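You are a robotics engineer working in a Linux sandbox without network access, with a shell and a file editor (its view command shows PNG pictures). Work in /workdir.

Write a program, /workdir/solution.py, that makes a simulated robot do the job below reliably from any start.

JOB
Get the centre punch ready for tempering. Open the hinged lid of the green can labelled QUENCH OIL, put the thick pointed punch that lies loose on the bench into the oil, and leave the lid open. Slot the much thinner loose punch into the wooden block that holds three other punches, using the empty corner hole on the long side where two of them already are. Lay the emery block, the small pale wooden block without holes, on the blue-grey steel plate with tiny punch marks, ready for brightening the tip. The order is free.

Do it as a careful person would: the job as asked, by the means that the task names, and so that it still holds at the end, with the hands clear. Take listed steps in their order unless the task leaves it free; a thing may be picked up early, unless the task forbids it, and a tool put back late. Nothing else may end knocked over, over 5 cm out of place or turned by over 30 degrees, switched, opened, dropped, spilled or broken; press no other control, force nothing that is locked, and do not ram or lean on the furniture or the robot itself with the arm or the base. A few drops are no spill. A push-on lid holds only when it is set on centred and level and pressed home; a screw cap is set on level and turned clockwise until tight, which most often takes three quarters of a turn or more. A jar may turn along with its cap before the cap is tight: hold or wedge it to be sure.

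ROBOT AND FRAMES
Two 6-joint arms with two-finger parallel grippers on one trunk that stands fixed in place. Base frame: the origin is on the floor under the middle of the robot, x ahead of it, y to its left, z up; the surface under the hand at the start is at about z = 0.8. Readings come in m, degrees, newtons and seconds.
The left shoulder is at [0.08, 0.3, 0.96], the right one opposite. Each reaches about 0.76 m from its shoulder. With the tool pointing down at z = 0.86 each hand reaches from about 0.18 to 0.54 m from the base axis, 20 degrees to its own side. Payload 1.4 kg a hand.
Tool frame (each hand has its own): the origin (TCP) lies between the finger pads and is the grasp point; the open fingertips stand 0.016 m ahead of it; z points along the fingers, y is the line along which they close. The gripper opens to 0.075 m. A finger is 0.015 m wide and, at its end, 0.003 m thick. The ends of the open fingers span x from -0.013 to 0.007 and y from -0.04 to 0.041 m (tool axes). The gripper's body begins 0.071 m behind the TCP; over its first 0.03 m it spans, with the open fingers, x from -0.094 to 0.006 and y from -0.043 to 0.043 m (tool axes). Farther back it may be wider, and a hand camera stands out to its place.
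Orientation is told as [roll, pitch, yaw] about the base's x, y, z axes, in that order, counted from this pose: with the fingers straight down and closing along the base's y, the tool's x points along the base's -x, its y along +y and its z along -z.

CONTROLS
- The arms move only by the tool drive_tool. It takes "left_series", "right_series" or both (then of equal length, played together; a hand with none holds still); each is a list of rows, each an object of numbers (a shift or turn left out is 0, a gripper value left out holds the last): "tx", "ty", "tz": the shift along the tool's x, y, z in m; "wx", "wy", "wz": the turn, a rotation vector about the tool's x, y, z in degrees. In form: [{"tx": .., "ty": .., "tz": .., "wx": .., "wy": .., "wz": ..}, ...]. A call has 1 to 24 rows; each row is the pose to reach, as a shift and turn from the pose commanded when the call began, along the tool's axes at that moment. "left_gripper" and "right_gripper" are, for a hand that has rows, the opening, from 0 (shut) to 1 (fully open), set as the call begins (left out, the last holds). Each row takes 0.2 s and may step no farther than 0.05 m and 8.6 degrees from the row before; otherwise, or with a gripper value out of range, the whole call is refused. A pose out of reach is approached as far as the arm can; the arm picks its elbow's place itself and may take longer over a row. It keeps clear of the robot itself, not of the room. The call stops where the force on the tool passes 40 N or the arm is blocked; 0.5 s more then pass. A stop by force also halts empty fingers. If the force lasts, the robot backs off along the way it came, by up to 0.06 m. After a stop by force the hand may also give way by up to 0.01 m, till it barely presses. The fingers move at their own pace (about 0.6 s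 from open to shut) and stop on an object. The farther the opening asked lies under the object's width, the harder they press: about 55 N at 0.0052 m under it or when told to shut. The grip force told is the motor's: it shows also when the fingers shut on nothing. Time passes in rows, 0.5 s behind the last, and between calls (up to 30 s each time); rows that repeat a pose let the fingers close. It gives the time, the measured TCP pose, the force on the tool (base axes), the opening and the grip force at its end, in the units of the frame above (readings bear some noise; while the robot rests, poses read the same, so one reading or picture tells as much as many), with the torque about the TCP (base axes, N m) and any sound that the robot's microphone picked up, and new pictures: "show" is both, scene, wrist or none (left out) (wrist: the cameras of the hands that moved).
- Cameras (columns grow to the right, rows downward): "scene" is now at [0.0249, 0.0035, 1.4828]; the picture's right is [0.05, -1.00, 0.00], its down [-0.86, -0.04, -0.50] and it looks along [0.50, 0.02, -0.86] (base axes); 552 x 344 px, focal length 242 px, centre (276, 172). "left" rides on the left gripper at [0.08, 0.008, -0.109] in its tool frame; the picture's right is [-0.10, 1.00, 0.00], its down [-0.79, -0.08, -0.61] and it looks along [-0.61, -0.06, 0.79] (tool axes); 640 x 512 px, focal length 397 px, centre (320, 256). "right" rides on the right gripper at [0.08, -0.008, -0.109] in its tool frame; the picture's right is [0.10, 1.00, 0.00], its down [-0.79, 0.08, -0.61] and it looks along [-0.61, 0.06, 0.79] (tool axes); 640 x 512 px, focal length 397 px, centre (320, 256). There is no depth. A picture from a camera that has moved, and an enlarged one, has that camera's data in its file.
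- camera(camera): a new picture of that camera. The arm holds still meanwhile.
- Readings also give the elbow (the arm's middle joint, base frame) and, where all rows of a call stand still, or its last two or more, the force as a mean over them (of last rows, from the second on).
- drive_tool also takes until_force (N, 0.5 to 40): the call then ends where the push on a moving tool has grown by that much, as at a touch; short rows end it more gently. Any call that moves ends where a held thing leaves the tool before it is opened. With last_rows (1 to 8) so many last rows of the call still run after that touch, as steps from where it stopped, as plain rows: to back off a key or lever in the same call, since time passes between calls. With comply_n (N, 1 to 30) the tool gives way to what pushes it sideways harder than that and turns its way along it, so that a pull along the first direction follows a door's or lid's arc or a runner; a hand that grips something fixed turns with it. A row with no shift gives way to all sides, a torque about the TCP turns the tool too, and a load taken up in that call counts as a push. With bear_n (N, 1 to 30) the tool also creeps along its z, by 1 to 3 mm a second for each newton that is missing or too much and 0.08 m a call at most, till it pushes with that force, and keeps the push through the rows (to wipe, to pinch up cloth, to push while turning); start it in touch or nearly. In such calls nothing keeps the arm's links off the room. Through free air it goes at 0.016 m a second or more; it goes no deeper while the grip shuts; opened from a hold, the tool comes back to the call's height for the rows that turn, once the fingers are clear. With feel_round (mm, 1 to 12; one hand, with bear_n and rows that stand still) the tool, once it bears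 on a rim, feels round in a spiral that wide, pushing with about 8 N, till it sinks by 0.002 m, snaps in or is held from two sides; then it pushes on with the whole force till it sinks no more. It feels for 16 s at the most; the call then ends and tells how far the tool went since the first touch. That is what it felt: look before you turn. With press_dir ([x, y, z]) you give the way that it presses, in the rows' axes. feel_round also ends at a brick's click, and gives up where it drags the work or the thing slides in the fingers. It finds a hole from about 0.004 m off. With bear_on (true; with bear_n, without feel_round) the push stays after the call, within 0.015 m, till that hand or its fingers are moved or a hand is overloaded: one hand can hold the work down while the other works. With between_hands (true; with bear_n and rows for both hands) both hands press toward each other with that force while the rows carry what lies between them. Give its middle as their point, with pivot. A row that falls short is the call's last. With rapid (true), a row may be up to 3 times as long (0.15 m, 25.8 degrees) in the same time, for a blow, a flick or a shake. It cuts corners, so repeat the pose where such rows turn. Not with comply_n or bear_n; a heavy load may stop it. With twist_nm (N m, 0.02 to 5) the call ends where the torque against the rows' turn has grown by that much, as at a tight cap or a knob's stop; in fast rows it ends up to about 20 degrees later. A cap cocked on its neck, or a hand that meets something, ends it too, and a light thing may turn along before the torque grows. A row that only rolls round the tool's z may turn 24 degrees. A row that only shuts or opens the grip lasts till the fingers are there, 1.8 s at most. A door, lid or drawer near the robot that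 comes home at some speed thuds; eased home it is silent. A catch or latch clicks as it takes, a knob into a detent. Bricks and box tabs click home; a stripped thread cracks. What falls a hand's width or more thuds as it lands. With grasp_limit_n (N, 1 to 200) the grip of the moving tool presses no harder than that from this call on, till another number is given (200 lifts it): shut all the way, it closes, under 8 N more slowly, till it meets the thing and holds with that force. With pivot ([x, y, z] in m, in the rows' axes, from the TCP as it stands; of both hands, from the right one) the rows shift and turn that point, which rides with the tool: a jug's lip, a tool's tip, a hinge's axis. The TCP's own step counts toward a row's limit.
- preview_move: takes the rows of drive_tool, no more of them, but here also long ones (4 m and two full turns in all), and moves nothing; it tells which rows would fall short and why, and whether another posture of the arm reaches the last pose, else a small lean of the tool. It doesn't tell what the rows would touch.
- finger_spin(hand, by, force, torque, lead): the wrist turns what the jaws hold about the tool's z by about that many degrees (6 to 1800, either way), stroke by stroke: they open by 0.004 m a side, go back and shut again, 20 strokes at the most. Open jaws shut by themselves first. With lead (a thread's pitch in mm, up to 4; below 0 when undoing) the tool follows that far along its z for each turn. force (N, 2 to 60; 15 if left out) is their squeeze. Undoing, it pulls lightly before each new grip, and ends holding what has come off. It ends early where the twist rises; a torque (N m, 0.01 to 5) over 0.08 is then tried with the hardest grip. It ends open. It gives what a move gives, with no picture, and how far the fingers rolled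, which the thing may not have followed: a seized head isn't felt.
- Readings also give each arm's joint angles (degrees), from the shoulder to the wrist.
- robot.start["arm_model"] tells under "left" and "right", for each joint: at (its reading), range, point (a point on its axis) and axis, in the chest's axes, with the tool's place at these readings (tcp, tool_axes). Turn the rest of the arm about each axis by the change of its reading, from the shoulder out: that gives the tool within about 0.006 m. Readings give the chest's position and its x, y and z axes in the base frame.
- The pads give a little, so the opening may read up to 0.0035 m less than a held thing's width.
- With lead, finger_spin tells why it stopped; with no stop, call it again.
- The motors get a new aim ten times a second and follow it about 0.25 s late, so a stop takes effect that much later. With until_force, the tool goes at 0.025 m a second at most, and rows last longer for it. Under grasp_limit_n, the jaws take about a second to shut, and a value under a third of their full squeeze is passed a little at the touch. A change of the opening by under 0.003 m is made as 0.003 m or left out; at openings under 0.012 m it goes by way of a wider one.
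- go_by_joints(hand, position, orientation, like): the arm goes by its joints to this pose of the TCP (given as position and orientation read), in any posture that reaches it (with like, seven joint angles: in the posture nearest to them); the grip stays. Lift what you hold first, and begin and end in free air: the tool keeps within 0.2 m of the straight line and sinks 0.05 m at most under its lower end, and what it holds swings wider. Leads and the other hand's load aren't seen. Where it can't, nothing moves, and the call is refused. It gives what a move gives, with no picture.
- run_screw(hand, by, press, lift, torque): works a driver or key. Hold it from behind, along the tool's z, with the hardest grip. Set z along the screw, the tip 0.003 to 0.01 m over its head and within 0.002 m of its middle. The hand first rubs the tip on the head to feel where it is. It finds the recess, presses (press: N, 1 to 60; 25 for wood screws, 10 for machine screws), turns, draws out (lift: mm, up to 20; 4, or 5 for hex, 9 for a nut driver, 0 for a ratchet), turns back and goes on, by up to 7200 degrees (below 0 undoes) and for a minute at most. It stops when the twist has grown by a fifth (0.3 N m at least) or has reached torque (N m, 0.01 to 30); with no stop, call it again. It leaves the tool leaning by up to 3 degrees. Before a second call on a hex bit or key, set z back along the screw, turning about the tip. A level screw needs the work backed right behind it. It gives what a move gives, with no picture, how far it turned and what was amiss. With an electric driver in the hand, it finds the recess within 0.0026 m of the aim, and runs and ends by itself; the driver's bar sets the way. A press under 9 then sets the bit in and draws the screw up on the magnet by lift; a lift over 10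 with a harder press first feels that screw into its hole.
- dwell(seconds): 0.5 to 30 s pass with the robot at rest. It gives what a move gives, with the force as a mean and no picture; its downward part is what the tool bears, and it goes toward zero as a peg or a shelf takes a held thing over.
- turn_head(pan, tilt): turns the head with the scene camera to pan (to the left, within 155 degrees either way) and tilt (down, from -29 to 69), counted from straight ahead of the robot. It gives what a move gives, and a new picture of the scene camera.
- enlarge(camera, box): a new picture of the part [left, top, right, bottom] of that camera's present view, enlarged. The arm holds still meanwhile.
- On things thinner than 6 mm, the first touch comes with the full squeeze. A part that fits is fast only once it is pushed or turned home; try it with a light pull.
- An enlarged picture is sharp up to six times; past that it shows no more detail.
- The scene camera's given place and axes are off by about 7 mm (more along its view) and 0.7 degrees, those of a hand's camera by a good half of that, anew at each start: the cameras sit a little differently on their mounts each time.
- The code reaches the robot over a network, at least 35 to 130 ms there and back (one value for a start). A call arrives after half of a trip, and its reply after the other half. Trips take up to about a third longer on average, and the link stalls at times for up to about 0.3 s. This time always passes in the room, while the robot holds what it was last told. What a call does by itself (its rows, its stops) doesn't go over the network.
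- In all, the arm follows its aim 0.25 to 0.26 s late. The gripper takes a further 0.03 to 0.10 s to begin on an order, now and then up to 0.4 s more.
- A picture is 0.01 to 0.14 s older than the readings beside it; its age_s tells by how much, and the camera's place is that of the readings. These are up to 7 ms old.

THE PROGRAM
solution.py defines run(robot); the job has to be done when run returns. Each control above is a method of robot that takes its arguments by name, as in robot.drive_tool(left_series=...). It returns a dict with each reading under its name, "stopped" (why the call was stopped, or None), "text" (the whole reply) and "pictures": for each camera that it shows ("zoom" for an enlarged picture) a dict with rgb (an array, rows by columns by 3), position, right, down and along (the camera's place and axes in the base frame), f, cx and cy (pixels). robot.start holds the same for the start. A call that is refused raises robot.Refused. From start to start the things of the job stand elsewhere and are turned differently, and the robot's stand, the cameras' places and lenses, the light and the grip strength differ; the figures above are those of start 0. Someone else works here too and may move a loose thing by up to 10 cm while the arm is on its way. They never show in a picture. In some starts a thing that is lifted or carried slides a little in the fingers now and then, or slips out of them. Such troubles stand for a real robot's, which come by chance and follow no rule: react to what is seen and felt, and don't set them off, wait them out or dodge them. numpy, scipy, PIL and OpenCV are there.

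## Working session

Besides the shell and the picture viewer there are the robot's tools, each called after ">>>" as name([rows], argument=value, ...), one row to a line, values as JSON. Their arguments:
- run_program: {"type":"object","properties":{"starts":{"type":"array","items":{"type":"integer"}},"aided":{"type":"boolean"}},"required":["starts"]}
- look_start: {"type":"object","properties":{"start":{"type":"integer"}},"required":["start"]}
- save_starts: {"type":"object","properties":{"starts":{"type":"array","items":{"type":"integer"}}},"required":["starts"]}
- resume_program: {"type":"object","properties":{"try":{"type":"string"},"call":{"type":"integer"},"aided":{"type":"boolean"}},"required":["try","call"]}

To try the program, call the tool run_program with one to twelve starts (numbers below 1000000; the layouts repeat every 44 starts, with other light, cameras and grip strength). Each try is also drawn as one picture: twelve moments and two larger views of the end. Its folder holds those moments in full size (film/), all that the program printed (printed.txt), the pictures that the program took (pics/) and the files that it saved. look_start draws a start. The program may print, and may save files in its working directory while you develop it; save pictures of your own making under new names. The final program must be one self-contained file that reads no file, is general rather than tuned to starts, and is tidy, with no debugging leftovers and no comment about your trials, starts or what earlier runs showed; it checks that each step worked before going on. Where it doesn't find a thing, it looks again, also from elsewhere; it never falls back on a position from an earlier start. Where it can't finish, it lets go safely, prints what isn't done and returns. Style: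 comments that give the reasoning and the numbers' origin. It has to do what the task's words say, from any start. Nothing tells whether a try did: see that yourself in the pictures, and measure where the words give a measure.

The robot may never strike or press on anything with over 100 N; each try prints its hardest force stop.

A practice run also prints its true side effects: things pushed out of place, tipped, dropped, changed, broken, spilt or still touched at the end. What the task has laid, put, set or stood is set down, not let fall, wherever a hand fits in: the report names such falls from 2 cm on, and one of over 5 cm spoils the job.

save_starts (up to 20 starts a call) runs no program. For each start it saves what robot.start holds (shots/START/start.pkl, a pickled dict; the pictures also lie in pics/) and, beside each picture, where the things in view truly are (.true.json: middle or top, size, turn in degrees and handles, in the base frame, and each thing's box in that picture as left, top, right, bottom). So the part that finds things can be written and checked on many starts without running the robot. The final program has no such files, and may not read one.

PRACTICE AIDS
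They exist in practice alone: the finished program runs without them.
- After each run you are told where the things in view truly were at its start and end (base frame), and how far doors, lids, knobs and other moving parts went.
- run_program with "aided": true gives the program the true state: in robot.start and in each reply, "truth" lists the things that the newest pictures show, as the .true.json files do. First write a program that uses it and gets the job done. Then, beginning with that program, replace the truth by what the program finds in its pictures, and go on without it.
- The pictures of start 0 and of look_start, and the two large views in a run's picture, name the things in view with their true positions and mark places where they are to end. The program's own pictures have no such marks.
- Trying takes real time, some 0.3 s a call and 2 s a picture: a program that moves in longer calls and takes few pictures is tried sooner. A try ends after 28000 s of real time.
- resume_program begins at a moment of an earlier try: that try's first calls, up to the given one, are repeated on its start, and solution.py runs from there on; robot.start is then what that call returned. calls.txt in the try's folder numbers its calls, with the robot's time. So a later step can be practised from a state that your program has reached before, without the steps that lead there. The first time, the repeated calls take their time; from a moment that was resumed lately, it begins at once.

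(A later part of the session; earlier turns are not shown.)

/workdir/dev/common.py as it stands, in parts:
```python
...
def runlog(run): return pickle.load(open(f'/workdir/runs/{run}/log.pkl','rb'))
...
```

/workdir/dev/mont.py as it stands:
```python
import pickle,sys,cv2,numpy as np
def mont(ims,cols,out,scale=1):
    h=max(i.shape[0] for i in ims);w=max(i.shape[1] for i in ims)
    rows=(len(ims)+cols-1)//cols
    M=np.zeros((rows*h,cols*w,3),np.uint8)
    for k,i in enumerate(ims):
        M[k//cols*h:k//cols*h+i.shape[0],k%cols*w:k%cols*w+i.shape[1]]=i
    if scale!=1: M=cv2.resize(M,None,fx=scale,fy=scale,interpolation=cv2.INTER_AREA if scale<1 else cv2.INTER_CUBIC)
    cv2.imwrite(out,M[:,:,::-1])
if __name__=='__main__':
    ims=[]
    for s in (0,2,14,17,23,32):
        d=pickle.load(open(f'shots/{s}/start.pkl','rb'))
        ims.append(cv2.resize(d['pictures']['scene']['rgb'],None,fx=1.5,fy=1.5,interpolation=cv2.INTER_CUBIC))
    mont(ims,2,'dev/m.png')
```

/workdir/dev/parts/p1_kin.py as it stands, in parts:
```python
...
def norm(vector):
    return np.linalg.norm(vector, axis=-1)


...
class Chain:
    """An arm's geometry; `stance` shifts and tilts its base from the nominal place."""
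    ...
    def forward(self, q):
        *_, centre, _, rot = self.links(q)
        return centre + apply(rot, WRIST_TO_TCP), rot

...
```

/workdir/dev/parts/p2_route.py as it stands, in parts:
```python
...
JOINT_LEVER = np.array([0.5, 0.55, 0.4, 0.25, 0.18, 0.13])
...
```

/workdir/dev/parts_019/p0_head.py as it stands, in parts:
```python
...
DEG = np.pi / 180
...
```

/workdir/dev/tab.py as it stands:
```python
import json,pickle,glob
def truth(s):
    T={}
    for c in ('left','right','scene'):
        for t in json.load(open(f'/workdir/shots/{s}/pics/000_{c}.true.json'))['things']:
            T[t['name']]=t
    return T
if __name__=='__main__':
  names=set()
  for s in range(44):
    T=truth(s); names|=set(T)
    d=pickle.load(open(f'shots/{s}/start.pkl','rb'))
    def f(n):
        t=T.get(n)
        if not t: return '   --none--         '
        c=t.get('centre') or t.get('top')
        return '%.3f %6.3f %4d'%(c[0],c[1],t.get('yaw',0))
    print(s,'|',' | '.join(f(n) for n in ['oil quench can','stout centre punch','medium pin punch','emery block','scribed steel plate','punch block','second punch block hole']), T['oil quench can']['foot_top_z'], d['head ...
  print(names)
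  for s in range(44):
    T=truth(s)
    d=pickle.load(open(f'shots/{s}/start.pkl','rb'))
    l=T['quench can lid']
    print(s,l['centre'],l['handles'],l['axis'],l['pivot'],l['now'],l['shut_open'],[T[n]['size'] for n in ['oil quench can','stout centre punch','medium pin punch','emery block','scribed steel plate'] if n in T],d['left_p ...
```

```bash
cd /workdir/dev && cat parts/p9_job.py
```

```text
# ------------------------------------------------------------------- the job

STEPS = {"emery": "the emery block laid on the steel plate",
         "thin": "the thin punch slotted into the wooden block",
         "lid": "the lid of the oil can opened",
         "thick": "the centre punch put into the oil"}
NAMES = {"emery": "emery block", "thin": "thin punch", "thick": "centre punch"}
MOST_TRIES = 9


class Job(Workplace):
    def __init__(self, robot):
        super().__init__(robot)
        self.done = set()
        self.released = set()       # things that have been lowered to their goals
        self.doubted = {}           # where things lay that a hand's camera failed to confirm

    # What the bench shows

    def search_spots(self, kind):
        """Where to look for a thing that the head can't see: at its last place, behind
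        the can and the rack, then all over the bench."""
        spots = [self.things[kind].centre] if kind in self.things else []
        for name, behind in (("can", 0.13), ("can", 0.2), ("rack", 0.12)):
            foot = self.things[name].at(0, 0, BENCH_Z)
            spots.append(foot + behind * unit((foot - self.head.position) * [1, 1, 0]))
        bench = self.things["bench"]
        return spots + [bench.at(x, y, BENCH_Z) for x in (0.3, 0.1) for y in (-0.3, -0.1, 0.1, 0.3)]

    def spot(self, view, kind, others):
        """Update a thing from a view in which the others are masked; whether it was seen.
        What a hand knows of a loose thing from close by is kept while the view agrees with it."""
        known = self.things.get(kind)
        seen = find(self.without(view, *others), kind, work_area(self.things["bench"], kind), known)
        if seen and not (kind in NAMES and known and seen.apart(known) < SAME_PLACE):
            self.things[kind] = seen
        return bool(seen)

    def locate(self, view, kind, others):
        """Find a thing in the head's view, or else with the hands' cameras; the view that showed it."""
        for look in itertools.chain([view], self.hand_views(self.search_spots(kind))):
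            if self.spot(look, kind, others):
                return look
        self.things.pop(kind, None)
        return None

    def ask(self, view, question, spot):
        """A question's answer from the head's view, or else from the hands' cameras."""
        for look in itertools.chain([view], self.hand_views([spot] * 2)):
            answer = question(look)
            if answer is not None:
                return answer
        return None

    def lid_is_open(self, view):
        seen = find(view, "can", known=self.things["can"])
        if seen:
            self.things["can"] = seen
        else:
            self.spot(view, "can", [])
        can = self.things["can"]
        angle = self.ask(view, lambda look: lid_angle(look, can), can.centre)
        if angle is not None:
            can.detail = angle
        return can.detail > 85 * DEG

    def emery_is_laid(self, view):
        """Whether the emery block's middle lies at least 0.012 m inside the plate's edges."""
        look = self.locate(view, "emery", ["can", "rack"])
        if not self.locate(view, "plate", ["can", "rack", "emery"]) or not look:
            return False
        # One view doesn't tell how high the block lies: it is on the plate if that puts its middle over it.
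        emery, plate = self.things["emery"], self.things["plate"]
        for lift in (SIZE["plate"][2], 0.0):
            middle = look.on_level(look.project(emery.centre), replace(emery, lift=lift).centre[2])
            self.things["emery"] = Thing("emery", *middle[:2], emery.yaw, lift=lift)
            inside = (np.array(SIZE["plate"]) / 2 - abs((middle - plate.centre) @ plate.axes))[:2].min()
            if lift and inside > 0:
                return inside > 0.012
        return False

    def thick_is_in(self, view):
        """The oil hides the centre punch; it is there if it went into the can and is not on the bench."""
        if "thick" in self.released:
            return not self.spot(view, "thick", ["can", "rack", "plate", "thin"])
        self.locate(view, "thick", ["can", "rack", "plate"])
        return False

    def thin_is_slotted(self, view):
        rack = self.things["rack"]
        if "thin" in self.released and self.ask(view, lambda look: hole_filled(self.without(look, "can"), rack), rack.centre):
            self.things["thin"] = Thing("slotted", *goal_hole(rack)[:2], 0.0)
            return True
        if "thin" in self.things and self.things["thin"].kind == "slotted":
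            del self.things["thin"]
        self.locate(view, "thin", ["can", "rack", "plate", "thick"])
        return False

    def survey(self):
        """Find everything afresh, and from that which steps are done."""
        view = self.overview()
        state = {"lid": self.lid_is_open(view)}
        self.spot(view, "rack", ["can"])
        state.update(emery=self.emery_is_laid(view), thick=self.thick_is_in(view), thin=self.thin_is_slotted(view))
        self.done = {step for step in STEPS if state[step]}
        NOTE('survey',sorted(self.done),dev_err(self))  #DEV

    # Taking and setting down

    def slide(self, arm, pos, rot, speed=0.06, **options):
        """Straight to a pose; by how much the tool ends short of it."""
        stop = arm.follow(arm.line(pos, rot), speed, **options)
        if stop:
            raise Trouble(f"the {arm.hand} hand was stopped: {stop}")
        return pos - arm.pose[0]

    def place_exactly(self, arm, pos, rot, speed=0.06):
        self.slide(arm, pos, rot, speed)
        arm.settle(arm.solve(pos, rot)[0])

    def way_to_take(self, arm, hold):
        cost, gap, pos, rot = (part[0] for part in takes(
            arm, hold[None], self.things[hold.kind], obstacles(self.things, without=[hold.kind])))
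        if not np.isfinite(cost):
            raise Trouble(f"the {NAMES[hold.kind]} lies otherwise than planned")
        return gap, pos, rot

    def recheck(self, arm, kind, view):
        """Update a thing from the hand that is about to take it. If it is gone, the
        head must look again; where that finds it unmoved, the head is trusted."""
        thing = self.things[kind]
        others = [name for name in ("can", "rack", "thick", "thin") if name != kind]
        seen = find(self.without(view, *others), kind, thing.centre[:2, None] + [-0.1, 0.1], thing)
        expected = arm.share_in_view(arm.q, np.concatenate(placed(thing))) > 0.45
        NOTE('share',arm.share_in_view(arm.q, np.concatenate(placed(thing))))  #DEV
        if seen and seen.apart(thing) < 0.02:
            self.things[kind] = seen
        elif (seen or expected) and norm(self.doubted.get(kind, np.inf) - thing.centre) > SAME_PLACE:
            self.doubted[kind] = thing.centre
            raise Trouble(f"the {NAMES[kind]} is not where it was")

    def take(self, arm, hold):
        kind = hold.kind
        gap, pos, rot = self.way_to_take(arm, hold)
        # Hover where the camera sees the whole thing: higher up, and to the camera's side.
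        up, aside = grid([0.0, 0.02, 0.04], np.arange(0, 0.1, 0.015))
        hovers = pos + LIFT + np.outer(up, UP) + np.outer(aside, unit(rot[:, 0] * [1, 1, 0]))
        q, cost = strain(arm, hovers, np.tile(rot, (len(up), 1, 1)), gap, obstacles(self.things), 0.003)
        shares = np.array([arm.share_in_view(pose, np.concatenate(placed(self.things[kind]))) for pose in q])
        arm.grip(gap)
        self.travel(arm, q[(cost - 4 * shares + 2 * aside - 2 * up).argmin()])
        self.recheck(arm, kind, self.sight(arm))
        gap, pos, rot = self.way_to_take(arm, hold)
        self.slide(arm, pos + LIFT, rot, 0.08, opening=gap)
        # A last look with the fingertips just over the thing's height.
        self.place_exactly(arm, pos + 0.027 * UP, rot)
        before = self.things[kind].centre
        view=arm.look(); LOG.append(('near',arm.hand,pack(view),truth_now(self.robot),{k:dict(vars(t)) for k,t in self.things.items()},kind,arm.pose,arm.gap))  #DEV
        self.recheck(arm, kind, toned(hide_fingers(arm.look(), *arm.pose, arm.gap), self.things["bench"]))
        if norm(self.things[kind].centre - before) > 0.004:
            _, pos, rot = self.way_to_take(arm, hold)
            self.place_exactly(arm, pos + 0.027 * UP, rot)
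        short = self.slide(arm, pos, rot, 0.04)
        NOTE('take',kind,arm.hand,short*1e3,gap)  #DEV
        if norm(short) > 0.008:
            self.slide(arm, pos + LIFT, rot)
            raise Trouble(f"the fingers did not get down to the {NAMES[kind]}")
        arm.grip(0.0)
        arm.hold = hold
        if not arm.holding():
            self.let_go(arm, gap)
            self.slide(arm, pos + LIFT, rot)
            raise Trouble(f"the fingers missed the {NAMES[kind]}")
        self.slide(arm, pos + LIFT, rot)

    def let_go(self, arm, opening):
        arm.grip(opening)
        arm.hold = None

    def dev_check(self,arm,tag):  #DEV
        NOTE('hold',tag,arm.gap,dev_hold(self,arm,arm.hold))  #DEV
  #DEV
    def check_hold(self, arm):
        if not arm.holding():
            raise Trouble(f"the {NAMES[arm.hold.kind]} slipped from the fingers")

    def find_hole(self, arm, berth):
        """Put the thin punch's end 0.012 m into the hole, and return the berth as it then is.
        If it meets the rim, the hand stays behind. A punch that has slid in the
        fingers is off along the pads, so that is the way to try next."""
        forward = unit(berth.rot[:, 2] * [1, 1, 0])
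        for shift in (0, -0.011, 0.011):
            above = berth.pos + berth.entry + shift * forward
            if shift:
                self.place_exactly(arm, above, berth.rot)
            short = self.slide(arm, above - 0.032 * unit(berth.entry), berth.rot, 0.03)
            NOTE('enter',short*1e3,arm.force)  #DEV
            if short[2] > -0.007:
                # If its heavy head has sagged in the fingers, it will tip toward the hand when let
                # go. Of the 0.007 m of play, 0.002 are left on that side, so that it can't tip far.
                return replace(berth, pos=berth.pos + (shift - 0.005) * forward)
            self.slide(arm, above, berth.rot)
        raise Trouble("the thin punch met the hole's rim")

    def set_down(self, arm, berth):
        kind = arm.hold.kind
        self.travel(arm, arm.solve(berth.pos + berth.entry, berth.rot)[0])
        arm.settle(arm.solve(berth.pos + berth.entry, berth.rot)[0])
        self.check_hold(arm)
        self.dev_check(arm,'entry')  #DEV
        if berth.final:
            berth = self.find_hole(arm, berth) if kind == "thin" else berth
            self.released.add(kind)
        short = self.slide(arm, berth.pos, berth.rot, 0.04)
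        NOTE('put',kind,berth.final,short*1e3,arm.force,dev_hold(self,arm,arm.hold))  #DEV
        axes = berth.rot @ arm.hold.axes
        x, y, z = berth.pos + berth.rot @ arm.hold.centre
        if kind == "emery" or not berth.final:
            self.things[kind] = Thing(kind, x, y, np.arctan2(axes[1, 0], axes[0, 0]), lift=z - BENCH_Z - SIZE[kind][2] / 2)
        elif kind == "thin":
            self.things[kind] = Thing("slotted", x, y, 0.0)
        else:
            del self.things[kind]
        self.let_go(arm, SIZE[kind][1] + RELEASE_PLAY)
        self.slide(arm, berth.pos + berth.exit, berth.rot)

    def plan(self, kind, things, then=None):
        if kind not in things or (kind == "emery" and "plate" not in things):
            return Transfer(np.inf)
        return plan_transfer(self.arms.values(), kind, things, self.head.position, then)

    def move(self, kind, transfer):
        if not transfer.arm:
            raise Trouble(f"the {NAMES[kind]} is not to be found, or there is no way to move it")
        NOTE('plan',kind,transfer.arm.hand,transfer.cost,transfer.berth.final)  #DEV
        self.take(transfer.arm, transfer.hold)
        self.check_hold(transfer.arm)
        self.set_down(transfer.arm, transfer.berth)

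    def lay_aside(self, arm):
        """Lay the load on a free spot, or failing that lower it onto what is beneath."""
        spots = free_spots(arm.hold.kind, self.things, self.head.position)
        aside = plan_aside(arm, arm.hold, spots, self.around(arm))
        try:
            if aside.arm:
                return self.set_down(arm, aside.berth)
        except Trouble as trouble:
            print("Lowering the load where it is:", trouble)
        if arm.hold and arm.holding():
            self.plumb(arm, -0.4)

    def empty_hands(self):
        """After a mishap, put down whatever is still held and forget where a lost thing was."""
        for arm in self.arms.values():
            if arm.hold and arm.holding():
                self.lay_aside(arm)
            if arm.hold:
                kind, (pos, rot) = arm.hold.kind, arm.pose
                if kind == "thick" and norm((pos + rot @ arm.hold.centre - self.things["can"].centre)[:2]) < CAN_RADIUS:
                    self.released.add(kind)
                del self.things[kind]
                self.let_go(arm, SIZE[kind][1] + RELEASE_PLAY)
                self.plumb(arm, LIFT[2])

    # The lid

    def open_lid(self):
        can, others = self.things["can"], obstacles(self.things, without=["can"])
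        # The centre punch is first moved if the open lid would bar the way to it.
        opened = {**self.things, "can": replace(can, detail=LID_STOP)}
        if not self.plan("thick", opened).arm:
            aside = self.plan("thick", self.things, opened)
            if aside.arm:
                return self.move("thick", aside)
        by_knob = [(*plan_lid(arm, can, others), arm) for arm in self.arms.values()]
        by_knob = [plan for plan in by_knob if plan[1][-1, 0] > 99 * DEG]
        if by_knob:
            _, rows, arm = min(by_knob, key=lambda plan: plan[0])
            return self.swing_lid(arm, rows)
        others = obstacles(self.things, without=["can", "bench"])
        cost, poses, arm = min([(*plan_rim_lift(arm, can, others), arm) for arm in self.arms.values()], key=lambda plan: plan[0])
        if not np.isfinite(cost):
            raise Trouble("no way to open the lid")
        return self.lever_lid(arm, *poses)

    def swing_lid(self, arm, rows):
        """Pinch the knob lightly, so that it can turn between the pads, and follow its arc."""
        can = self.things["can"]
        steps = np.arange(0, len(rows) - 0.9, 0.5)
        pos, rot = knob_grip(can, *(np.interp(steps, np.arange(len(rows)), column) for column in rows.T))
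        arm.grip(KNOB_GAP)
        self.travel(arm, arm.solve(pos[0] - 0.04 * rot[0, :, 2], rot[0])[0])
        self.place_exactly(arm, pos[0] - 0.02 * rot[0, :, 2], rot[0])
        self.place_exactly(arm, pos[0], rot[0], 0.04)
        arm.grip(0.0, force=8)
        NOTE('knob',arm.hand,arm.gap,(arm.pose[0]-pos[0])*1e3)  #DEV
        if abs(arm.gap - 2 * KNOB_RADIUS) < 0.004 and not arm.follow(arm.solve(pos, rot)[0][1:], 0.05):
            can.detail = LID_STOP
        NOTE('swung',arm.gap,(arm.pose[0]-pos[-1])*1e3,arm.force,dev_lid(self))  #DEV
        arm.grip(KNOB_GAP)
        pos, rot = arm.pose
        self.slide(arm, pos - 0.04 * rot[:, 2], rot)

    def lever_lid(self, arm, pos, rot):
        """Feel for the can's wall, lift the lid's edge till the fingers are over the rim, and push it open."""
        inward = unit(pos[1] - pos[0])
        arm.grip(0.0)
        self.travel(arm, arm.solve(pos[0], rot[0])[0])
        self.place_exactly(arm, pos[1] - 0.012 * inward, rot[1])
        # Aimed 6 mm into the wall, the soft arm presses with a few newtons only.
        self.slide(arm, pos[1] + 0.006 * inward, rot[1], 0.02)
        NOTE('wall',(arm.pose[0]-pos[1])@inward*1e3,arm.force)  #DEV
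        pos = pos + (arm.pose[0] - pos[1]) @ inward * inward
        for _ in range(2):
            short = self.slide(arm, pos[2], rot[2], 0.03)
            NOTE('lever up',short*1e3,arm.force,dev_lid(self))  #DEV
            if short[2] < 0.01:
                break
            pos[2:5] += (short[2] - 0.008) * UP
        short = self.slide(arm, pos[3], rot[3], 0.03)
        NOTE('lever in',short*1e3,arm.force,dev_lid(self))  #DEV
        if short @ inward > 0.006 or short[2] > 0.018:
            self.slide(arm, pos[0], rot[0])
            raise Trouble("the fingers did not get under the lid")
        if not arm.follow(arm.solve(pos, rot)[0][4:-1], 0.04):
            self.things["can"].detail = LID_STOP
        NOTE('lever end',(pos[-2]-arm.pose[0])*1e3,arm.force,dev_lid(self))  #DEV
        self.slide(arm, pos[-1], rot[-1])

    # The whole

    def next_step(self, tries):
        """The steps take turns of three tries. The open lid can stand in the way,
        so it and the centre punch wait for two turns of the others."""
        ready = [step for step in STEPS if step not in self.done and tries[step] < MOST_TRIES
                 and (step != "thick" or "lid" in self.done)]
        return min(ready, key=lambda step: tries[step] // 3 + 1.5 * (step in ("lid", "thick")), default=None)

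    def work(self):
        """Look, do a step, and look again, till nothing is left to try."""
        tries = dict.fromkeys(STEPS, 0)
        for _ in range(len(STEPS) * MOST_TRIES):
            try:
                self.empty_hands()
                self.survey()
                step = self.next_step(tries)
                if not step:
                    return
                # A thing that a whole search has missed uses up a turn.
                tries[step] += 1 if step == "lid" or step in self.things else 3
                if step == "lid":
                    self.open_lid()
                else:
                    self.move(step, self.plan(step, self.things))
            except (Trouble, self.robot.Refused) as trouble:
                print("Looking again:", trouble)
                NOTE('TROUBLE',trouble)  #DEV
        self.empty_hands()
        self.survey()


def run(robot):
    robot=Spy(robot)  #DEV
    job = Job(robot)
    try:
        job.prepare()
        save_state(job,'state.pkl'); NOTE('prepared')  #DEV
        job.work()
    except (Trouble, robot.Refused) as trouble:
        print("Giving up:", trouble)
    missing = [text for step, text in STEPS.items() if step not in job.done]
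    print("Not done: " + "; ".join(missing) if missing else "The job is done.")
```

```bash
cd /workdir/dev && cat t46.py && python3 t46.py 021_start38 0 16; ls /workdir; ls /workdir/tries 2>/dev/null | tail -5
```

```text
from common import *
import sys
run=sys.argv[1]; L=runlog(run)
idx=[i for i,e in enumerate(L) if e[0]=='send' and e[6]]
print(idx)
i0=idx[int(sys.argv[2])]
for e in L[i0-6:i0+int(sys.argv[3])]:
    if e[0]=='send':
        c=Chain(e[1]); print('send',len(e[2]),'aim',(e[2][-1]/DEG).round(1),'miss',((e[2][-1]-e[3])/DEG).round(1),'pos',c.forward(e[3])[0],'F',e[4],e[7],e[6] or '')
        if e[6]: print((e[2]/DEG).round(1)); print(e[8][:1500])
    elif e[0]=='settle': print('settle',e[2],(e[4]*1e3).round(1))
[234, 236, 237]
send 24 aim [ 49.2  19.6  74.9 -14.4  90.7 -27.3] miss [-0.1 -2.8  0.7 -4.4  0.  -0. ] pos [ 0.476 -0.15   1.211] F [ 4.8 -6.6  1.4] 399.6 
send 15 aim [ 31.9   1.6 123.3 -47.6  92.6   0.4] miss [-0.  -1.5 -0.4 -4.1 -0.   0.3] pos [0.497 0.036 1.109] F [ 4.5 -3.4 -2.2] 403.1 
settle 0 [-0.8  0.2  1.9]
send 5 aim [ 32.3   1.4 123.5 -47.8  93.5   0.4] miss [ 0.1 -1.6 -0.5 -4.2  0.2  0.1] pos [0.496 0.036 1.109] F [ 3.9 -2.  -1.6] 404.7 
settle 1 [0.6 0.5 1.6]
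send 5 aim [ 31.8   1.4 122.5 -48.   92.6   0.4] miss [-0.1 -1.9 -1.8 -7.3 -0.  -0.1] pos [0.495 0.037 1.091] F [ 0.4  0.4 -0.6] 406.8 stopped in row 5 (left hand): the arm was blocked; the commanded pose is now the measured one
[[ 32.1   1.4 123.1 -47.9  93.1   0.4]
 [ 32.    1.4 122.8 -47.9  92.8   0.4]
 [ 31.9   1.4 122.6 -48.   92.7   0.4]
 [ 31.8   1.4 122.5 -48.   92.6   0.4]
 [ 31.8   1.4 122.5 -48.   92.6   0.4]]
time: 406.8
left_position: [0.4949, 0.037, 1.0905]
left_orientation: [-169.1, -86.9, 139.7]
left_force: [0.4, 0.4, -0.6]
left_ft_torque: [-0.04, 0.0, 0.0]
left_finger_gap: 0.0214
left_grip_force: 52.5
left_joint angles: [32.0, 3.3, 0.0, 124.3, -40.7, 92.7, 0.5]
left_elbow: [0.0898, 0.2811, 1.224]
right_position: [0.192, -0.6005, 1.0591]
right_orientation: [-3.0, -36.8, -62.9]
right_force: [0.8, 0.1, 1.2]
right_ft_torque: [0.01, 0.0, -0.02]
right_finger_gap: 0.0749
right_grip_force: 0.0
right_joint angles: [-65.2, -10.1, 0.0, 100.7, 52.5, 91.7, -1.8]
right_elbow: [0.049, -0.2758, 1.2201]
left joints allow a turn about the tool's z of: [110.0, -110.0]
chest position: [-0.0, 0.0001, 0.96]
chest axes: [[1.0, 0.0, 0.0], [0.0, 1.0, 0.0], [0.0, 0.0, 1.0]]
head pan, tilt: [4.9, 52.1]
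stops so far: 1
stopped in row 5 (left hand): the arm was blocked; the commanded pose is now the measured one
settle 2 [ 3.  -1.2 20.2]
send 5 aim [ 32.2   2.4 123.4 -43.6  93.2  -0.3] miss [ 0.1 -1.2 -1.1 -4.6  0.3 -0.3] pos [0.494 0.038 1.079] F [-0.3 -0.2 -0.9] 408.9 stopped in row 5 (left hand): the arm was blocked; the commanded pose is now the measured one
[[ 32.1   3.  123.9 -41.8  92.8   0.2]
 [ 32.1   2.7 123.7 -42.7  93.   -0.1]
 [ 32.2   2.5 123.5 -43.3  93.1  -0.2]
 [ 32.2   2.4 123.4 -43.6  93.2  -0.3]
 [ 32.2   2.4 123.4 -43.6  93.2  -0.3]]
time: 408.9
left_position: [0.494, 0.0375, 1.0793]
left_orientation: [-175.1, -89.1, 145.9]
left_force: [-0.3, -0.2, -0.9]
left_ft_torque: [-0.04, 0.0, 0.04]
left_finger_gap: 0.0214
left_grip_force: 52.1
left_joint angles: [32.1, 3.6, 0.0, 124.6, -39.1, 92.9, 0.0]
left_elbow: [0.0909, 0.281, 1.2231]
right_position: [0.192, -0.6005, 1.059]
right_orientation: [-3.0, -36.8, -62.9]
right_force: [-0.2, -0.6, 0.4]
right_ft_torque: [-0.01, -0.03, -0.02]
right_finger_gap: 0.0749
right_grip_force: 0.0
right_joint angles: [-65.2, -10.1, 0.0, 100.7, 52.5, 91.7, -1.8]
right_elbow: [0.049, -0.2758, 1.2201]
left joints allow a turn about the tool's z of: [110.0, -110.0]
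chest position: [-0.0, 0.0001, 0.96]
chest axes: [[1.0, 0.0, 0.0], [0.0, 1.0, 0.0], [0.0, 0.0, 1.0]]
head pan, tilt: [4.9, 52.1]
stops so far: 2
stopped in row 5 (left hand): the arm was blocked; the commanded pose is now the measured one
send 8 aim [ 31.9  12.9 133.2 -67.5  92.8   0.1] miss [-0.1 -0.9  0.5 -5.  -0.1  0.4] pos [0.499 0.036 1.028] F [-0.1  0.1 -1.2] 411.7 stopped in row 8 (left hand): the arm was blocked; the commanded pose is now the measured one
[[ 32.1   3.8 124.9 -44.7  92.9   0. ]
 [ 32.1   5.  126.7 -48.7  92.9   0. ]
 [ 32.    6.4 128.3 -52.7  92.9   0.1]
 [ 32.    8.  129.8 -56.7  92.9   0.1]
 [ 31.9   9.7 131.2 -60.8  92.8   0.1]
 [ 31.9  11.4 132.3 -64.6  92.8   0.1]
 [ 31.9  12.5 132.9 -66.7  92.8   0.1]
 [ 31.9  12.9 133.2 -67.5  92.8   0.1]]
time: 411.7
left_position: [0.4986, 0.036, 1.028]
left_orientation: [-179.8, -83.8, 150.7]
left_force: [-0.1, 0.1, -1.2]
left_ft_torque: [-0.04, -0.02, 0.0]
left_finger_gap: 0.0214
left_grip_force: 51.9
left_joint angles: [32.0, 13.8, 0.0, 132.6, -62.7, 92.9, -0.3]
left_elbow: [0.13, 0.256, 1.2162]
right_position: [0.192, -0.6005, 1.059]
right_orientation: [-3.0, -36.8, -62.9]
right_force: [0.3, -1.2, 0.4]
right_ft_torque: [0.03, 0.0, 0.03]
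right_finger_gap: 0.0749
right_grip_force: 0.0
right_joint angles: [-65.2, -10.1, 0.0, 100.7, 52.5, 91.7, -1.8]
right_elbow: [0.049, -0.2758, 1.2201]
left joints allow a turn about the tool's z of: [110.0, -110.0]
chest position: [-0.0, 0.0001, 0.96]
chest axes: [[1.0, 0.0, -0.0001], [0.0, 1.0, 0.0], [0.0001, 0.0, 1.0]]
head pan, tilt: [4.9, 52.1]
stops so far: 3
stopped in row 8 (left hand): the arm was blocked; the commanded pose is now the measured one
send 24 aim [ 50.3  37.3  64.1  34.   90.2 -22.7] miss [-0.1  2.  -2.3  1.5 -0.7  0.3] pos [ 0.438 -0.125  0.988] F [-0.8  1.6 -3.6] 420.7 
send 13 aim [ 52.3  59.9  35.9  76.9  92.4 -48.7] miss [-0.1  0.3  0.2  2.  -0.5 -0.3] pos [ 0.403 -0.078  0.89 ] F [-2.   1.9 -4.2] 423.9 
settle 0 [-9.7  5.4 -6.6]
send 5 aim [ 52.7  60.2  37.7  78.4  90.7 -48.7] miss [ 0.1  0.4  0.7  2.  -1.3  0.1] pos [ 0.393 -0.072  0.882] F [ 3.5 -3.3 -2.4] 425.4 
settle 1 [ 0.3  0.  -0.2]
send 10 aim [ 52.5  59.6  50.9  62.5  91.8 -48.1] miss [ 0.   0.8  2.1  0.7 -0.8  0.6] pos [ 0.405 -0.082  0.84 ] F [-0.1  1.6 -0.8] 428.1 
send 1 aim [ 52.5  59.6  50.9  62.5  91.8 -48.1] miss [ 0.1  0.8  1.5  1.4 -0.8  0.7] pos [ 0.406 -0.081  0.837] F [ 0.5 -1.4  0.1] 429.4 
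send 7 aim [ 52.6  60.6  36.4  76.7  91.4 -48.1] miss [ 0.1  1.5  1.4  1.2 -1.8  0.4] pos [ 0.403 -0.079  0.898] F [-1.3  1.   0.4] 431.4 
dev
pics
runs
shots
solution.py
start0
```

```bash
cd /workdir/dev && cat common.py | head -60; ls ../runs | tail -40 | tr '\n' ' '
cat > t47.py <<'E'
from common import *
import sys,glob,os
rows=[]
for d in sorted(glob.glob('/workdir/runs/0[12]*_start*')):
    run=os.path.basename(d)
    if int(run[:3])<15: continue
    try: L=runlog(run)
    except Exception as e: continue
    prev={}
    for e in L:
        if e[0]!='send': continue
        c=Chain(e[1]); pa,ra=c.forward(e[2][-1]); pm,rm=c.forward(e[3])
        lag=norm(pa-pm)*1e3; ang=Rotation.from_matrix(ra.T@rm).magnitude()/DEG
        if e[1] in prev:
            qa,qm=prev[e[1]]
            rows.append((run,len(e[2]),lag,ang,norm(qa-qm)*1e3,norm(pa-qa)*1e3,norm(pm-qm)*1e3,e[5],bool(e[6])))
        prev[e[1]]=(pa,pm)
print(len(rows))
print('stops'); 
for r in rows: 
    if r[-1]: print(r[0],r[1],np.round(r[2:-1],1))
print('largest lags, short calls')
for r in sorted([r for r in rows if r[1]<24],key=lambda r:-r[2])[:30]: print(r[0],r[1],np.round(r[2:-1],3),r[-1])
E
python3 t47.py
```

```text
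import sys,glob,json,pickle,time
sys.path.insert(0,'/workdir/dev')
import numpy as np
def source():
    return ''.join(open(f).read() for f in sorted(glob.glob('/workdir/dev/parts/p*.py'))+['/workdir/dev/devlib.py'])
import os
_n='sol_all_%d'%os.getpid()
open(f'/tmp/{_n}.py','w').write(source())
sys.path.insert(0,'/tmp'); sys.dont_write_bytecode=True
exec(f'from {_n} import *'); SOL=sys.modules[_n]; os.remove(f'/tmp/{_n}.py')
from tab import truth
from mont import mont
def layout(s): return things_from(truth(s%44))
class FakeRobot:
    def __init__(s,n=0): s.start=pickle.load(open(f'/workdir/shots/{n}/start.pkl','rb'))
def runlog(run): return pickle.load(open(f'/workdir/runs/{run}/log.pkl','rb'))
def chart_of(run):
    e=[e for e in runlog(run) if e[0]=='chart'][0]; return unpack_view(e[1]),things_from(e[2])
RUNS=['015_start%d'%s for s in (17,32,39,10,2,31,14,26)]+['012_start0','014_start24']
def pic(path):
    d=json.load(open(path[:-4]+'.json')); d['rgb']=cv2.imread(path)[:,:,::-1].copy(); return d
def restitch(run):
    fs=sorted(glob.glob(f'/workdir/runs/{run}/pics/*_zoom.png')); n0=int(os.path.basename(fs[0])[:3])
    fs=[f for k,f in enumerate(fs) if int(os.path.basename(f)[:3])==n0+k]
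    return stitch([pic(f) for f in fs],View.of(pic(f'/workdir/runs/{run}/pics/{n0-1:03d}_scene.png')))
def draw(im,view,thing,col=(255,255,0),lift=0):
    P,N,D=outline(view,pieces(thing.kind,thing.detail),thing.centre+lift*UP,thing.axes)
    for p in np.round(view.project(P)).astype(int):
        if 0<=p[0]<im.shape[1] and 0<=p[1]<im.shape[0]: im[p[1],p[0]]=col
018_start1 018_start14 018_start18 018_start26 018_start3 018_start32 018_start4 018_start5 019_start10 019_start11 019_start24 019_start29 019_start6 019_start7 019_start8 019_start9 020_start12 020_start13 020_start14 020_start15 020_start17 020_start19 020_start2 020_start20 020_start21 020_start22 020_start23 020_start31 021_start20 021_start23 021_start25 021_start27 021_start28 021_start30 021_start33 021_start34 021_start35 021_start36 021_start37 021_start38 5557
stops
019_start7 8 [16.4  1.5  8.  83.2 59.5  0. ]
019_start7 12 [ 42.1   7.6  17.9 184.9 143.2   0. ]
020_start14 11 [ 95.    8.5  17.8 162.8  69.5   0. ]
020_start2 14 [ 73.    5.   12.  221.5 159.6   0. ]
020_start21 15 [132.3  11.6  10.2 266.4 152.1   0. ]
020_start23 8 [14.9  1.6  6.9 76.8 55.5  0. ]
021_start35 5 [79.1 11.3 50.2 11.9 21.   0. ]
021_start35 5 [51.4  7.2 79.1 41.3 13.2  0. ]
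021_start38 5 [62.6 11.  35.2  8.9 18.9  0. ]
021_start38 5 [38.7  6.9 62.6 35.1 11.2  0. ]
021_start38 8 [24.7  5.3 38.7 65.4 51.5  0. ]
largest lags, short calls
020_start21 15 [132.306  11.584  10.181 266.413 152.121   0.   ] True
020_start14 11 [ 94.958   8.53   17.794 162.834  69.497   0.   ] True
021_start35 5 [79.067 11.31  50.231 11.863 20.964  0.021] True
019_start10 11 [ 75.4     7.967  38.091 262.437 262.662   0.044] False
019_start10 1 [75.365  8.209 75.4    0.     0.224  0.075] False
020_start2 14 [ 73.003   4.992  11.968 221.506 159.563   0.   ] True
021_start38 5 [62.557 11.047 35.209  8.899 18.926  0.021] True
020_start23 5 [56.119  7.132 38.041 23.13   4.828  0.021] False
021_start35 5 [51.434  7.181 79.067 41.266 13.161  0.021] True
021_start35 5 [50.231  6.794 34.227 16.512  4.091  0.021] False
019_start10 5 [49.813  4.801 42.269 24.311 16.946  0.021] False
021_start23 5 [49.727  6.812 28.759 20.93   6.466  0.021] False
019_start24 5 [49.665  6.864 43.46  11.272  4.818  0.021] False
020_start2 5 [49.032  6.686 48.127  7.417  7.223  0.021] False
019_start7 5 [48.582  6.827 28.333 10.81  10.618  0.019] False
019_start10 6 [48.35  12.086  4.362 38.858 74.895  0.052] False
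020_start2 5 [48.127  6.87  30.168 23.627  5.115  0.021] False
021_start23 5 [48.021  6.854 34.859 19.86   6.476  0.021] False
019_start7 5 [47.842  6.671 48.582 10.708  9.25   0.019] False
019_start10 8 [47.584 11.54   3.569 66.37  80.109  0.022] False
020_start23 5 [47.208  6.738 34.833 16.358  4.617  0.021] False
020_start31 5 [46.622  6.762 45.105  7.537  4.806  0.021] False
019_start29 5 [45.672  6.685 38.921 10.005  3.696  0.021] False
020_start31 5 [45.105  6.436 26.303 17.617  4.336  0.021] False
017_start16 5 [43.899  6.826 21.637 50.325 27.571  0.021] False
018_start3 5 [43.552  6.704 37.654 12.812  5.918  0.02 ] False
019_start24 5 [43.46   5.865 42.961  8.758  6.282  0.021] False
020_start15 5 [43.428  7.132 39.498 10.132  5.202  0.021] False
019_start24 5 [42.961  6.345 31.637 18.986  7.041  0.021] False
018_start1 5 [42.629  6.046 38.541  6.616  3.003  0.021] False
```

```bash
cd /workdir/dev && python3 t46.py 021_start35 0 8 | grep -E '^(send|settle)'
cat > t48.py <<'E'
from common import *
import sys,glob,os
out={}
for d in sorted(glob.glob('/workdir/runs/0[12]*_start*')):
    run=os.path.basename(d)
    if int(run[:3])<18: continue
    L=runlog(run); gap={}
    for k,e in enumerate(L):
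        if e[0]=='send':
            gap[e[1]]=e[5]; c=Chain(e[1]); lag=norm(c.forward(e[2][-1])[0]-c.forward(e[3])[0])*1e3
            kind='thin' if 0.010<e[5]<0.016 else 'thick' if 0.018<e[5]<0.0235 else 'emery' if 0.038<e[5]<0.043 else 'none'
            if not e[6]: out.setdefault(('lag',kind,'settle' if L[k-1][0]=='settle' and len(e[2])==5 else 'move'),[]).append(lag)
        if e[0]=='settle':
            g=gap[e[1]]; kind='thin' if 0.010<g<0.016 else 'thick' if 0.018<g<0.0235 else 'emery' if 0.038<g<0.043 else 'none'
            out.setdefault(('miss',kind,e[2]),[]).append(norm(e[4])*1e3)
for k in sorted(out,key=str): print(k,len(out[k]),np.percentile(out[k],[50,90,100]).round(1))
E
python3 t48.py; grep -h ' put ' ../runs/02[01]*/notes.txt | grep thick | cut -c1-130
```

```text
send 24 aim [ 45.9  43.2  49.6  -7.3 108.6  17.8] miss [ 0.1  0.  -1.4 -3.4 -0.1  0. ] pos [0.567 0.163 1.152] F [-10.1 -11.9  -7.9] 336.1 
send 8 aim [ 45.4  53.6  44.7 -18.5 105.3  -3.3] miss [-0.1 -0.6 -1.  -4.5 -0.5 -0.6] pos [0.6   0.182 1.105] F [-9.8 -9.8 -3.6] 338.3 
settle 0 [-1.   1.1  2.3]
send 5 aim [ 45.9  51.8  45.9 -19.2 105.   -3.6] miss [ 0.1 -2.4 -0.6 -3.9 -0.2 -0.2] pos [0.597 0.185 1.103] F [ 7.4  6.2 -2.1] 339.9 
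settle 1 [ 1.  -2.3  3.6]
send 5 aim [ 45.3  51.6  44.7 -18.1 105.8  -2.6] miss [-0.2 -2.8 -2.3 -6.1  0.3  0.3] pos [0.599 0.181 1.083] F [-0.1 -0.4 -0.3] 342.0 stopped in row 5 (right hand): the arm was blocked; the commanded pose is now the measured one
settle 2 [ 0.7  2.6 24. ]
send 5 aim [ 45.8  53.2  45.7 -15.  105.5  -2.9] miss [ 0.1 -1.7 -1.9 -3.6 -0.  -0. ] pos [0.597 0.183 1.07 ] F [-0.5 -0.8 -1.1] 344.1 stopped in row 5 (right hand): the arm was blocked; the commanded pose is now the measured one
send 7 aim [ 45.8  56.1  59.2 -34.6 105.8  -3.3] miss [ 0.  -1.   1.5 -1.5  0.2  0.2] pos [0.601 0.187 1.046] F [1.3 0.8 1.1] 346.2 
send 1 aim [ 45.8  56.1  59.2 -34.6 105.8  -3.3] miss [ 0.  -0.8  1.4  0.9  0.2  0.1] pos [0.601 0.187 1.057] F [-1.  -1.5 -1.8] 347.3 
send 9 aim [ 47.6  40.6  84.5 -40.2 107.6  -2.7] miss [ 0.3 -1.6  1.3  3.5  0.6  0.5] pos [0.55  0.157 1.053] F [ 5.   4.5 -0.8] 349.7 
('lag', 'emery', 'move') 180 [ 5.6 14.4 21.9]
('lag', 'emery', 'settle') 63 [12.9 19.2 23.1]
('lag', 'none', 'move') 3499 [ 3.6  6.9 75.4]
('lag', 'none', 'settle') 256 [ 5.5  9.4 19.6]
('lag', 'thick', 'move') 344 [10.6 30.1 47.6]
('lag', 'thick', 'settle') 91 [29.5 47.8 56.1]
('lag', 'thin', 'move') 289 [ 5.2 11.8 21.9]
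('lag', 'thin', 'settle') 46 [ 9.2 14.7 22.9]
('miss', 'emery', 0) 41 [1.9 4.4 9.8]
('miss', 'emery', 1) 25 [2.8 4.8 6.7]
('miss', 'emery', 2) 19 [4.1 6.6 7.2]
('miss', 'none', 0) 222 [ 1.3  2.7 11.5]
('miss', 'none', 1) 94 [ 2.   4.5 12.9]
('miss', 'none', 2) 64 [ 2.4  5.2 10.9]
('miss', 'thick', 0) 44 [ 3.1  6.1 13. ]
('miss', 'thick', 1) 38 [ 2.6  5.8 13.2]
('miss', 'thick', 2) 32 [ 2.5  6.7 29.6]
('miss', 'thin', 0) 50 [ 1.5  2.4 13.9]
('miss', 'thin', 1) 23 [ 1.6  2.8 23.1]
('miss', 'thin', 2) 13 [1.9 3.5 6.5]
184 put thick True [0.5 0.1 1.0] [0.7 -0.4 -0.2] true err [-2. -2. -2.] yaw/tilt 172.0 90 (model elev -90)
198 put thick True [-0.2 0.4 -0.9] [-1.2 -0.3 -0.4] true err [ 1.  2. -8.] yaw/tilt -103.0 89 (model elev -90)
262 put thick True [-0.8 -2.1 1.7] [1.0 -0.1 -0.5] true err [ 2.  2. -3.] yaw/tilt 111.0 90 (model elev -89)
211 put thick True [-1.4 0.1 0.2] [-0.7 -0.2 -0.2] true err [-2.  2. -1.] yaw/tilt 51.0 94 (model elev -90)
208 put thick True [-0.5 2.8 2.4] [3.4 -2.6 -1.4] true err [ 5.  5. -8.] yaw/tilt -125.0 81 (model elev -66)
192 put thick True [0.4 1.8 -1.6] [0.5 0.8 0.3] true err [ 1. -2. -4.] yaw/tilt -155.0 90 (model elev -90)
259 put thick True [1.1 0.5 -1.6] [-0.9 0.4 -0.9] true err [ 1.  1. -1.] yaw/tilt -162.0 92 (model elev 90)
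197 put thick True [-0.3 -0.6 5.4] [7.4 -0.8 -0.7] true err [-0.  1. -2.] yaw/tilt -104.0 81 (model elev 77)
225 put thick True [-0.1 -0.4 -0.8] [-0.3 0.1 -0.3] true err [-2.  1. -5.] yaw/tilt -141.0 90 (model elev -90)
195 put thick True [-0.7 0.0 -1.1] [-0.5 0.2 -0.6] true err [-1.  3. -3.] yaw/tilt 102.0 90 (model elev 89)
225 put thick True [0.9 -0.2 -1.4] [3.6 4.2 -1.5] true err [-4. -1.  2.] yaw/tilt 47.0 78 (model elev 78)
196 put thick True [0.2 0.4 4.3] [-4.9 1.6 -1.7] true err [-3.  2. -3.] yaw/tilt 87.0 89 (model elev -90)
205 put thick True [-0.9 -0.7 6.5] [4.7 -0.6 -2.1] true err [ 0.  2. -3.] yaw/tilt -100.0 77 (model elev 77)
198 put thick True [1.3 -1.2 -1.8] [6.8 4.3 -1.6] true err [-3.  0. -1.] yaw/tilt 44.0 82 (model elev 78)
192 put thick True [0.1 0.9 0.5] [0.1 0.7 -0.1] true err [-2. -0. -4.] yaw/tilt -3.0 94 (model elev -90)
210 put thick True [0.8 -0.5 2.1] [3.4 0.3 -2.0] true err [-1. -1. -1.] yaw/tilt -83.0 80 (model elev -78)
214 put thick True [-0.5 0.8 0.4] [1.2 0.2 -0.8] true err [-0. -0. -1.] yaw/tilt -103.0 90 (model elev -90)
202 put thick False [-0.3 0.1 -3.5] [0.1 -0.9 -1.3] true err [-1. -2. -4.] yaw/tilt -19.0 0 (model elev 0)
239 put thick True [1.1 -0.1 1.7] [-2.1 -1.2 0.0] true err [ 1.  0. -1.] yaw/tilt 77.0 102 (model elev -78)
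192 put thick True [-0.3 -1.5 2.4] [0.6 0.7 -0.4] true err [-2.  1.  0.] yaw/tilt -21.0 95 (model elev -90)
226 put thick True [0.7 1.1 -0.4] [0.3 0.9 0.0] true err [ 2. -1. -1.] yaw/tilt -171.0 89 (model elev -90)
197 put thick True [-3.2 -4.2 -19.2] [1.3 0.8 1.1] true err [ 0.  1. -1.] yaw/tilt 45.0 93 (model elev -86)
226 put thick True [0.6 1.1 0.4] [0.7 1.1 -1.4] true err [-4.  0. -2.] yaw/tilt 97.0 90 (model elev -90)
198 put thick True [-0.3 -0.7 0.5] [-4.7 -2.2 -0.3] true err [-1. -5. -2.] yaw/tilt -133.0 95 (model elev 90)
240 put thick False [-12.1 9.9 -15.9] [-0.1 1.6 -0.8] true err [-3.  1.  1.] yaw/tilt -104.0 5 (model elev 2)
277 put thick True [-0.1 -0.2 -0.9] [-0.2 -0.1 -0.4] true err [-5. -0. -1.] yaw/tilt -12.0 79 (model elev 78)
```

```bash
cd /workdir/dev && cat > t49.py <<'E'
from common import *
import sys,glob,os
D=[]; seq=[]
for d in sorted(glob.glob('/workdir/runs/0[12]*_start*')):
    run=os.path.basename(d)
    if int(run[:3])<18: continue
    L=runlog(run); last={}
    for k,e in enumerate(L):
        if e[0]=='send': 
            if L[k-1][0]=='settle' and len(e[2])==5 and not e[6] and e[1] in last and np.allclose(e[2][-1],e[2][-2]):
                p=last[e[1]]; miss=L[k-1][3]; g=e[5]
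                kind='thin' if 0.010<g<0.016 else 'thick' if 0.018<g<0.0235 else 'emery' if 0.038<g<0.043 else 'none'
                c=Chain(e[1]); after=c.forward(p[3]+miss)[0]-c.forward(e[3])[0]
                D.append((kind,miss,e[3]-p[3],e[2][-1]-p[2][-1],L[k-1][2],norm(L[k-1][4]),norm(after)))
            last[e[1]]=e
for kind in ('none','thin','emery','thick'):
    S=[d for d in D if d[0]==kind]
    M=np.array([d[1] for d in S]); A=np.array([d[2] for d in S]); C=np.array([d[3] for d in S]); n=np.array([d[4] for d in S])
    b=np.array([d[5] for d in S])*1e3; a=np.array([d[6] for d in S])*1e3
    print(kind,len(S),'before',np.percentile(b[n==0],[50,90]).round(1),'after1',np.percentile(a[n==0],[50,90]).round(1),'after last',np.percentile(a[n==2],[50,90]).round(1))
    for j in range(6):
        w=abs(M[:,j])*JOINT_LEVER[j]>0.0005
        print('  j',j,w.sum(),'|miss|',np.median(abs(M[w,j]))/DEG,'moved/miss pct',np.percentile(A[w,j]/M[w,j],[10,25,50,75,90]).round(2),'cmd/miss',np.median(C[w,j]/M[w,j]).round(1),'unasked',(np.percentile(abs(A[~w,j]),[50,90])/DEG).round(2))
E
python3 t49.py
```

```text
none 206 before [2.3 3.6] after1 [2.  4.4] after last [2.2 5. ]
  j 0 133 |miss| 0.13157558906146627 moved/miss pct [1.27 1.6  2.05 2.84 3.46] cmd/miss 3.8 unasked [0.05 0.13]
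  j 1 178 |miss| 0.22331161609450143 moved/miss pct [0.03 0.52 1.14 1.82 2.7 ] cmd/miss 1.0 unasked [0.13 0.45]
  j 2 178 |miss| 0.3144940891282538 moved/miss pct [0.13 1.06 1.7  2.4  4.  ] cmd/miss 1.7 unasked [0.22 0.47]
  j 3 158 |miss| 0.38859685632652147 moved/miss pct [0.2  0.94 1.59 2.35 3.34] cmd/miss 1.7 unasked [0.23 0.73]
  j 4 72 |miss| 0.2585793969571368 moved/miss pct [0.84 1.35 1.71 2.22 2.64] cmd/miss 2.7 unasked [0.06 0.25]
  j 5 46 |miss| 0.2948788427573087 moved/miss pct [0.87 1.39 1.82 2.23 2.52] cmd/miss 2.9 unasked [0.07 0.27]
thin 46 before [2.1 2.8] after1 [1.6 2.8] after last [2.4 4.1]
  j 0 28 |miss| 0.14227355332603578 moved/miss pct [1.31 1.62 1.89 2.45 2.93] cmd/miss 3.5 unasked [0.08 0.14]
  j 1 38 |miss| 0.1557193495183752 moved/miss pct [-0.17  0.25  0.76  1.93  3.21] cmd/miss 3.1 unasked [0.12 0.2 ]
  j 2 38 |miss| 0.24250441599746975 moved/miss pct [0.27 0.75 1.48 2.26 3.24] cmd/miss 2.1 unasked [0.23 0.44]
  j 3 32 |miss| 0.34788504724286456 moved/miss pct [-0.08  0.67  1.4   2.07  3.18] cmd/miss 2.0 unasked [0.2  0.45]
  j 4 28 |miss| 0.2709761120107585 moved/miss pct [0.19 0.67 0.98 1.54 2.15] cmd/miss 1.5 unasked [0.07 0.36]
  j 5 17 |miss| 0.319162746575339 moved/miss pct [0.27 1.   1.53 1.93 2.39] cmd/miss 2.4 unasked [0.15 0.37]
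emery 63 before [2.4 6.1] after1 [2.8 4.8] after last [ 3.5 10.2]
  j 0 40 |miss| 0.12181862619872412 moved/miss pct [1.46 1.75 1.98 2.48 3.76] cmd/miss 3.7 unasked [0.03 0.1 ]
  j 1 56 |miss| 0.32655812150257196 moved/miss pct [-0.02  0.62  1.35  2.63  3.79] cmd/miss 3.2 unasked [0.26 0.5 ]
  j 2 60 |miss| 0.7036525030481864 moved/miss pct [0.84 1.3  1.97 2.94 4.21] cmd/miss 1.8 unasked [0.64 1.16]
  j 3 56 |miss| 0.4722191506926911 moved/miss pct [0.55 1.14 1.84 2.69 3.97] cmd/miss 1.6 unasked [0.27 0.64]
  j 4 33 |miss| 0.2721592064040513 moved/miss pct [0.76 1.09 1.6  2.39 2.97] cmd/miss 2.9 unasked [0.08 0.2 ]
  j 5 19 |miss| 0.3030169417354468 moved/miss pct [0.82 1.19 1.9  2.12 2.36] cmd/miss 3.2 unasked [0.09 0.26]
thick 91 before [3.8 6.3] after1 [2.6 5.8] after last [3.1 8. ]
  j 0 59 |miss| 0.12007058476951513 moved/miss pct [1.23 1.52 2.07 2.66 3.31] cmd/miss 3.6 unasked [0.04 0.16]
  j 1 80 |miss| 0.2444248443093846 moved/miss pct [0.21 0.46 1.22 1.99 2.82] cmd/miss 3.8 unasked [0.11 0.35]
  j 2 80 |miss| 0.3300167204982764 moved/miss pct [-0.04  0.6   1.48  2.3   3.74] cmd/miss 1.7 unasked [0.1 0.4]
  j 3 76 |miss| 0.43615443116264035 moved/miss pct [0.14 0.71 1.33 2.08 3.33] cmd/miss 1.5 unasked [0.31 0.52]
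  j 4 51 |miss| 0.33470039323237055 moved/miss pct [0.35 0.79 1.06 1.91 2.6 ] cmd/miss 2.1 unasked [0.1  0.28]
  j 5 35 |miss| 0.4104013701313992 moved/miss pct [0.82 1.1  1.95 2.34 2.63] cmd/miss 2.4 unasked [0.13 0.39]
```

```bash
cd /workdir/dev && cat >> t49.py <<'E'
print()
S=[d for d in D if d[0]!='thick']
M=np.array([d[1] for d in S]); A=np.array([d[2] for d in S]); C=np.array([d[3] for d in S])
for j in range(6):
    w=abs(M[:,j])*JOINT_LEVER[j]>0.0005
    m,a,c=M[w,j]/DEG,A[w,j]/DEG,C[w,j]/DEG
    rev=c-m; isrev=abs(rev)>0.05
    for name,k in (('same',~isrev),('rev',isrev)):
        X=np.c_[m[k],rev[k]] if name=='rev' else np.c_[m[k],np.sign(m[k])]
        r=least_squares(lambda p:X@p-a[k],[1,0],loss='soft_l1',f_scale=0.1)
        print(j,name,k.sum(),r.x.round(2),'res',np.median(abs(r.fun)).round(3),'|m|',np.median(abs(m[k])).round(2),'|rev|',np.median(abs(rev[k])).round(2))
E
python3 t49.py | tail -12
```

```text
0 same 27 [1.17 0.05] res 0.043 |m| 0.11 |rev| 0.0
0 rev 174 [0.9  0.38] res 0.047 |m| 0.14 |rev| 0.41
1 same 126 [1.23 0.09] res 0.17 |m| 0.21 |rev| 0.0
1 rev 146 [ 1.44 -0.11] res 0.159 |m| 0.24 |rev| 1.21
2 same 95 [1.57 0.11] res 0.205 |m| 0.27 |rev| 0.0
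2 rev 181 [1.49 0.12] res 0.313 |m| 0.44 |rev| 0.62
3 same 85 [1.09 0.24] res 0.253 |m| 0.3 |rev| 0.0
3 rev 161 [1.52 0.12] res 0.291 |m| 0.44 |rev| 0.5
4 same 41 [0.76 0.19] res 0.166 |m| 0.24 |rev| 0.0
4 rev 92 [1.   0.29] res 0.133 |m| 0.27 |rev| 0.63
5 same 14 [ 2.34 -0.15] res 0.056 |m| 0.28 |rev| 0.0
5 rev 68 [0.72 0.5 ] res 0.134 |m| 0.3 |rev| 0.65
```

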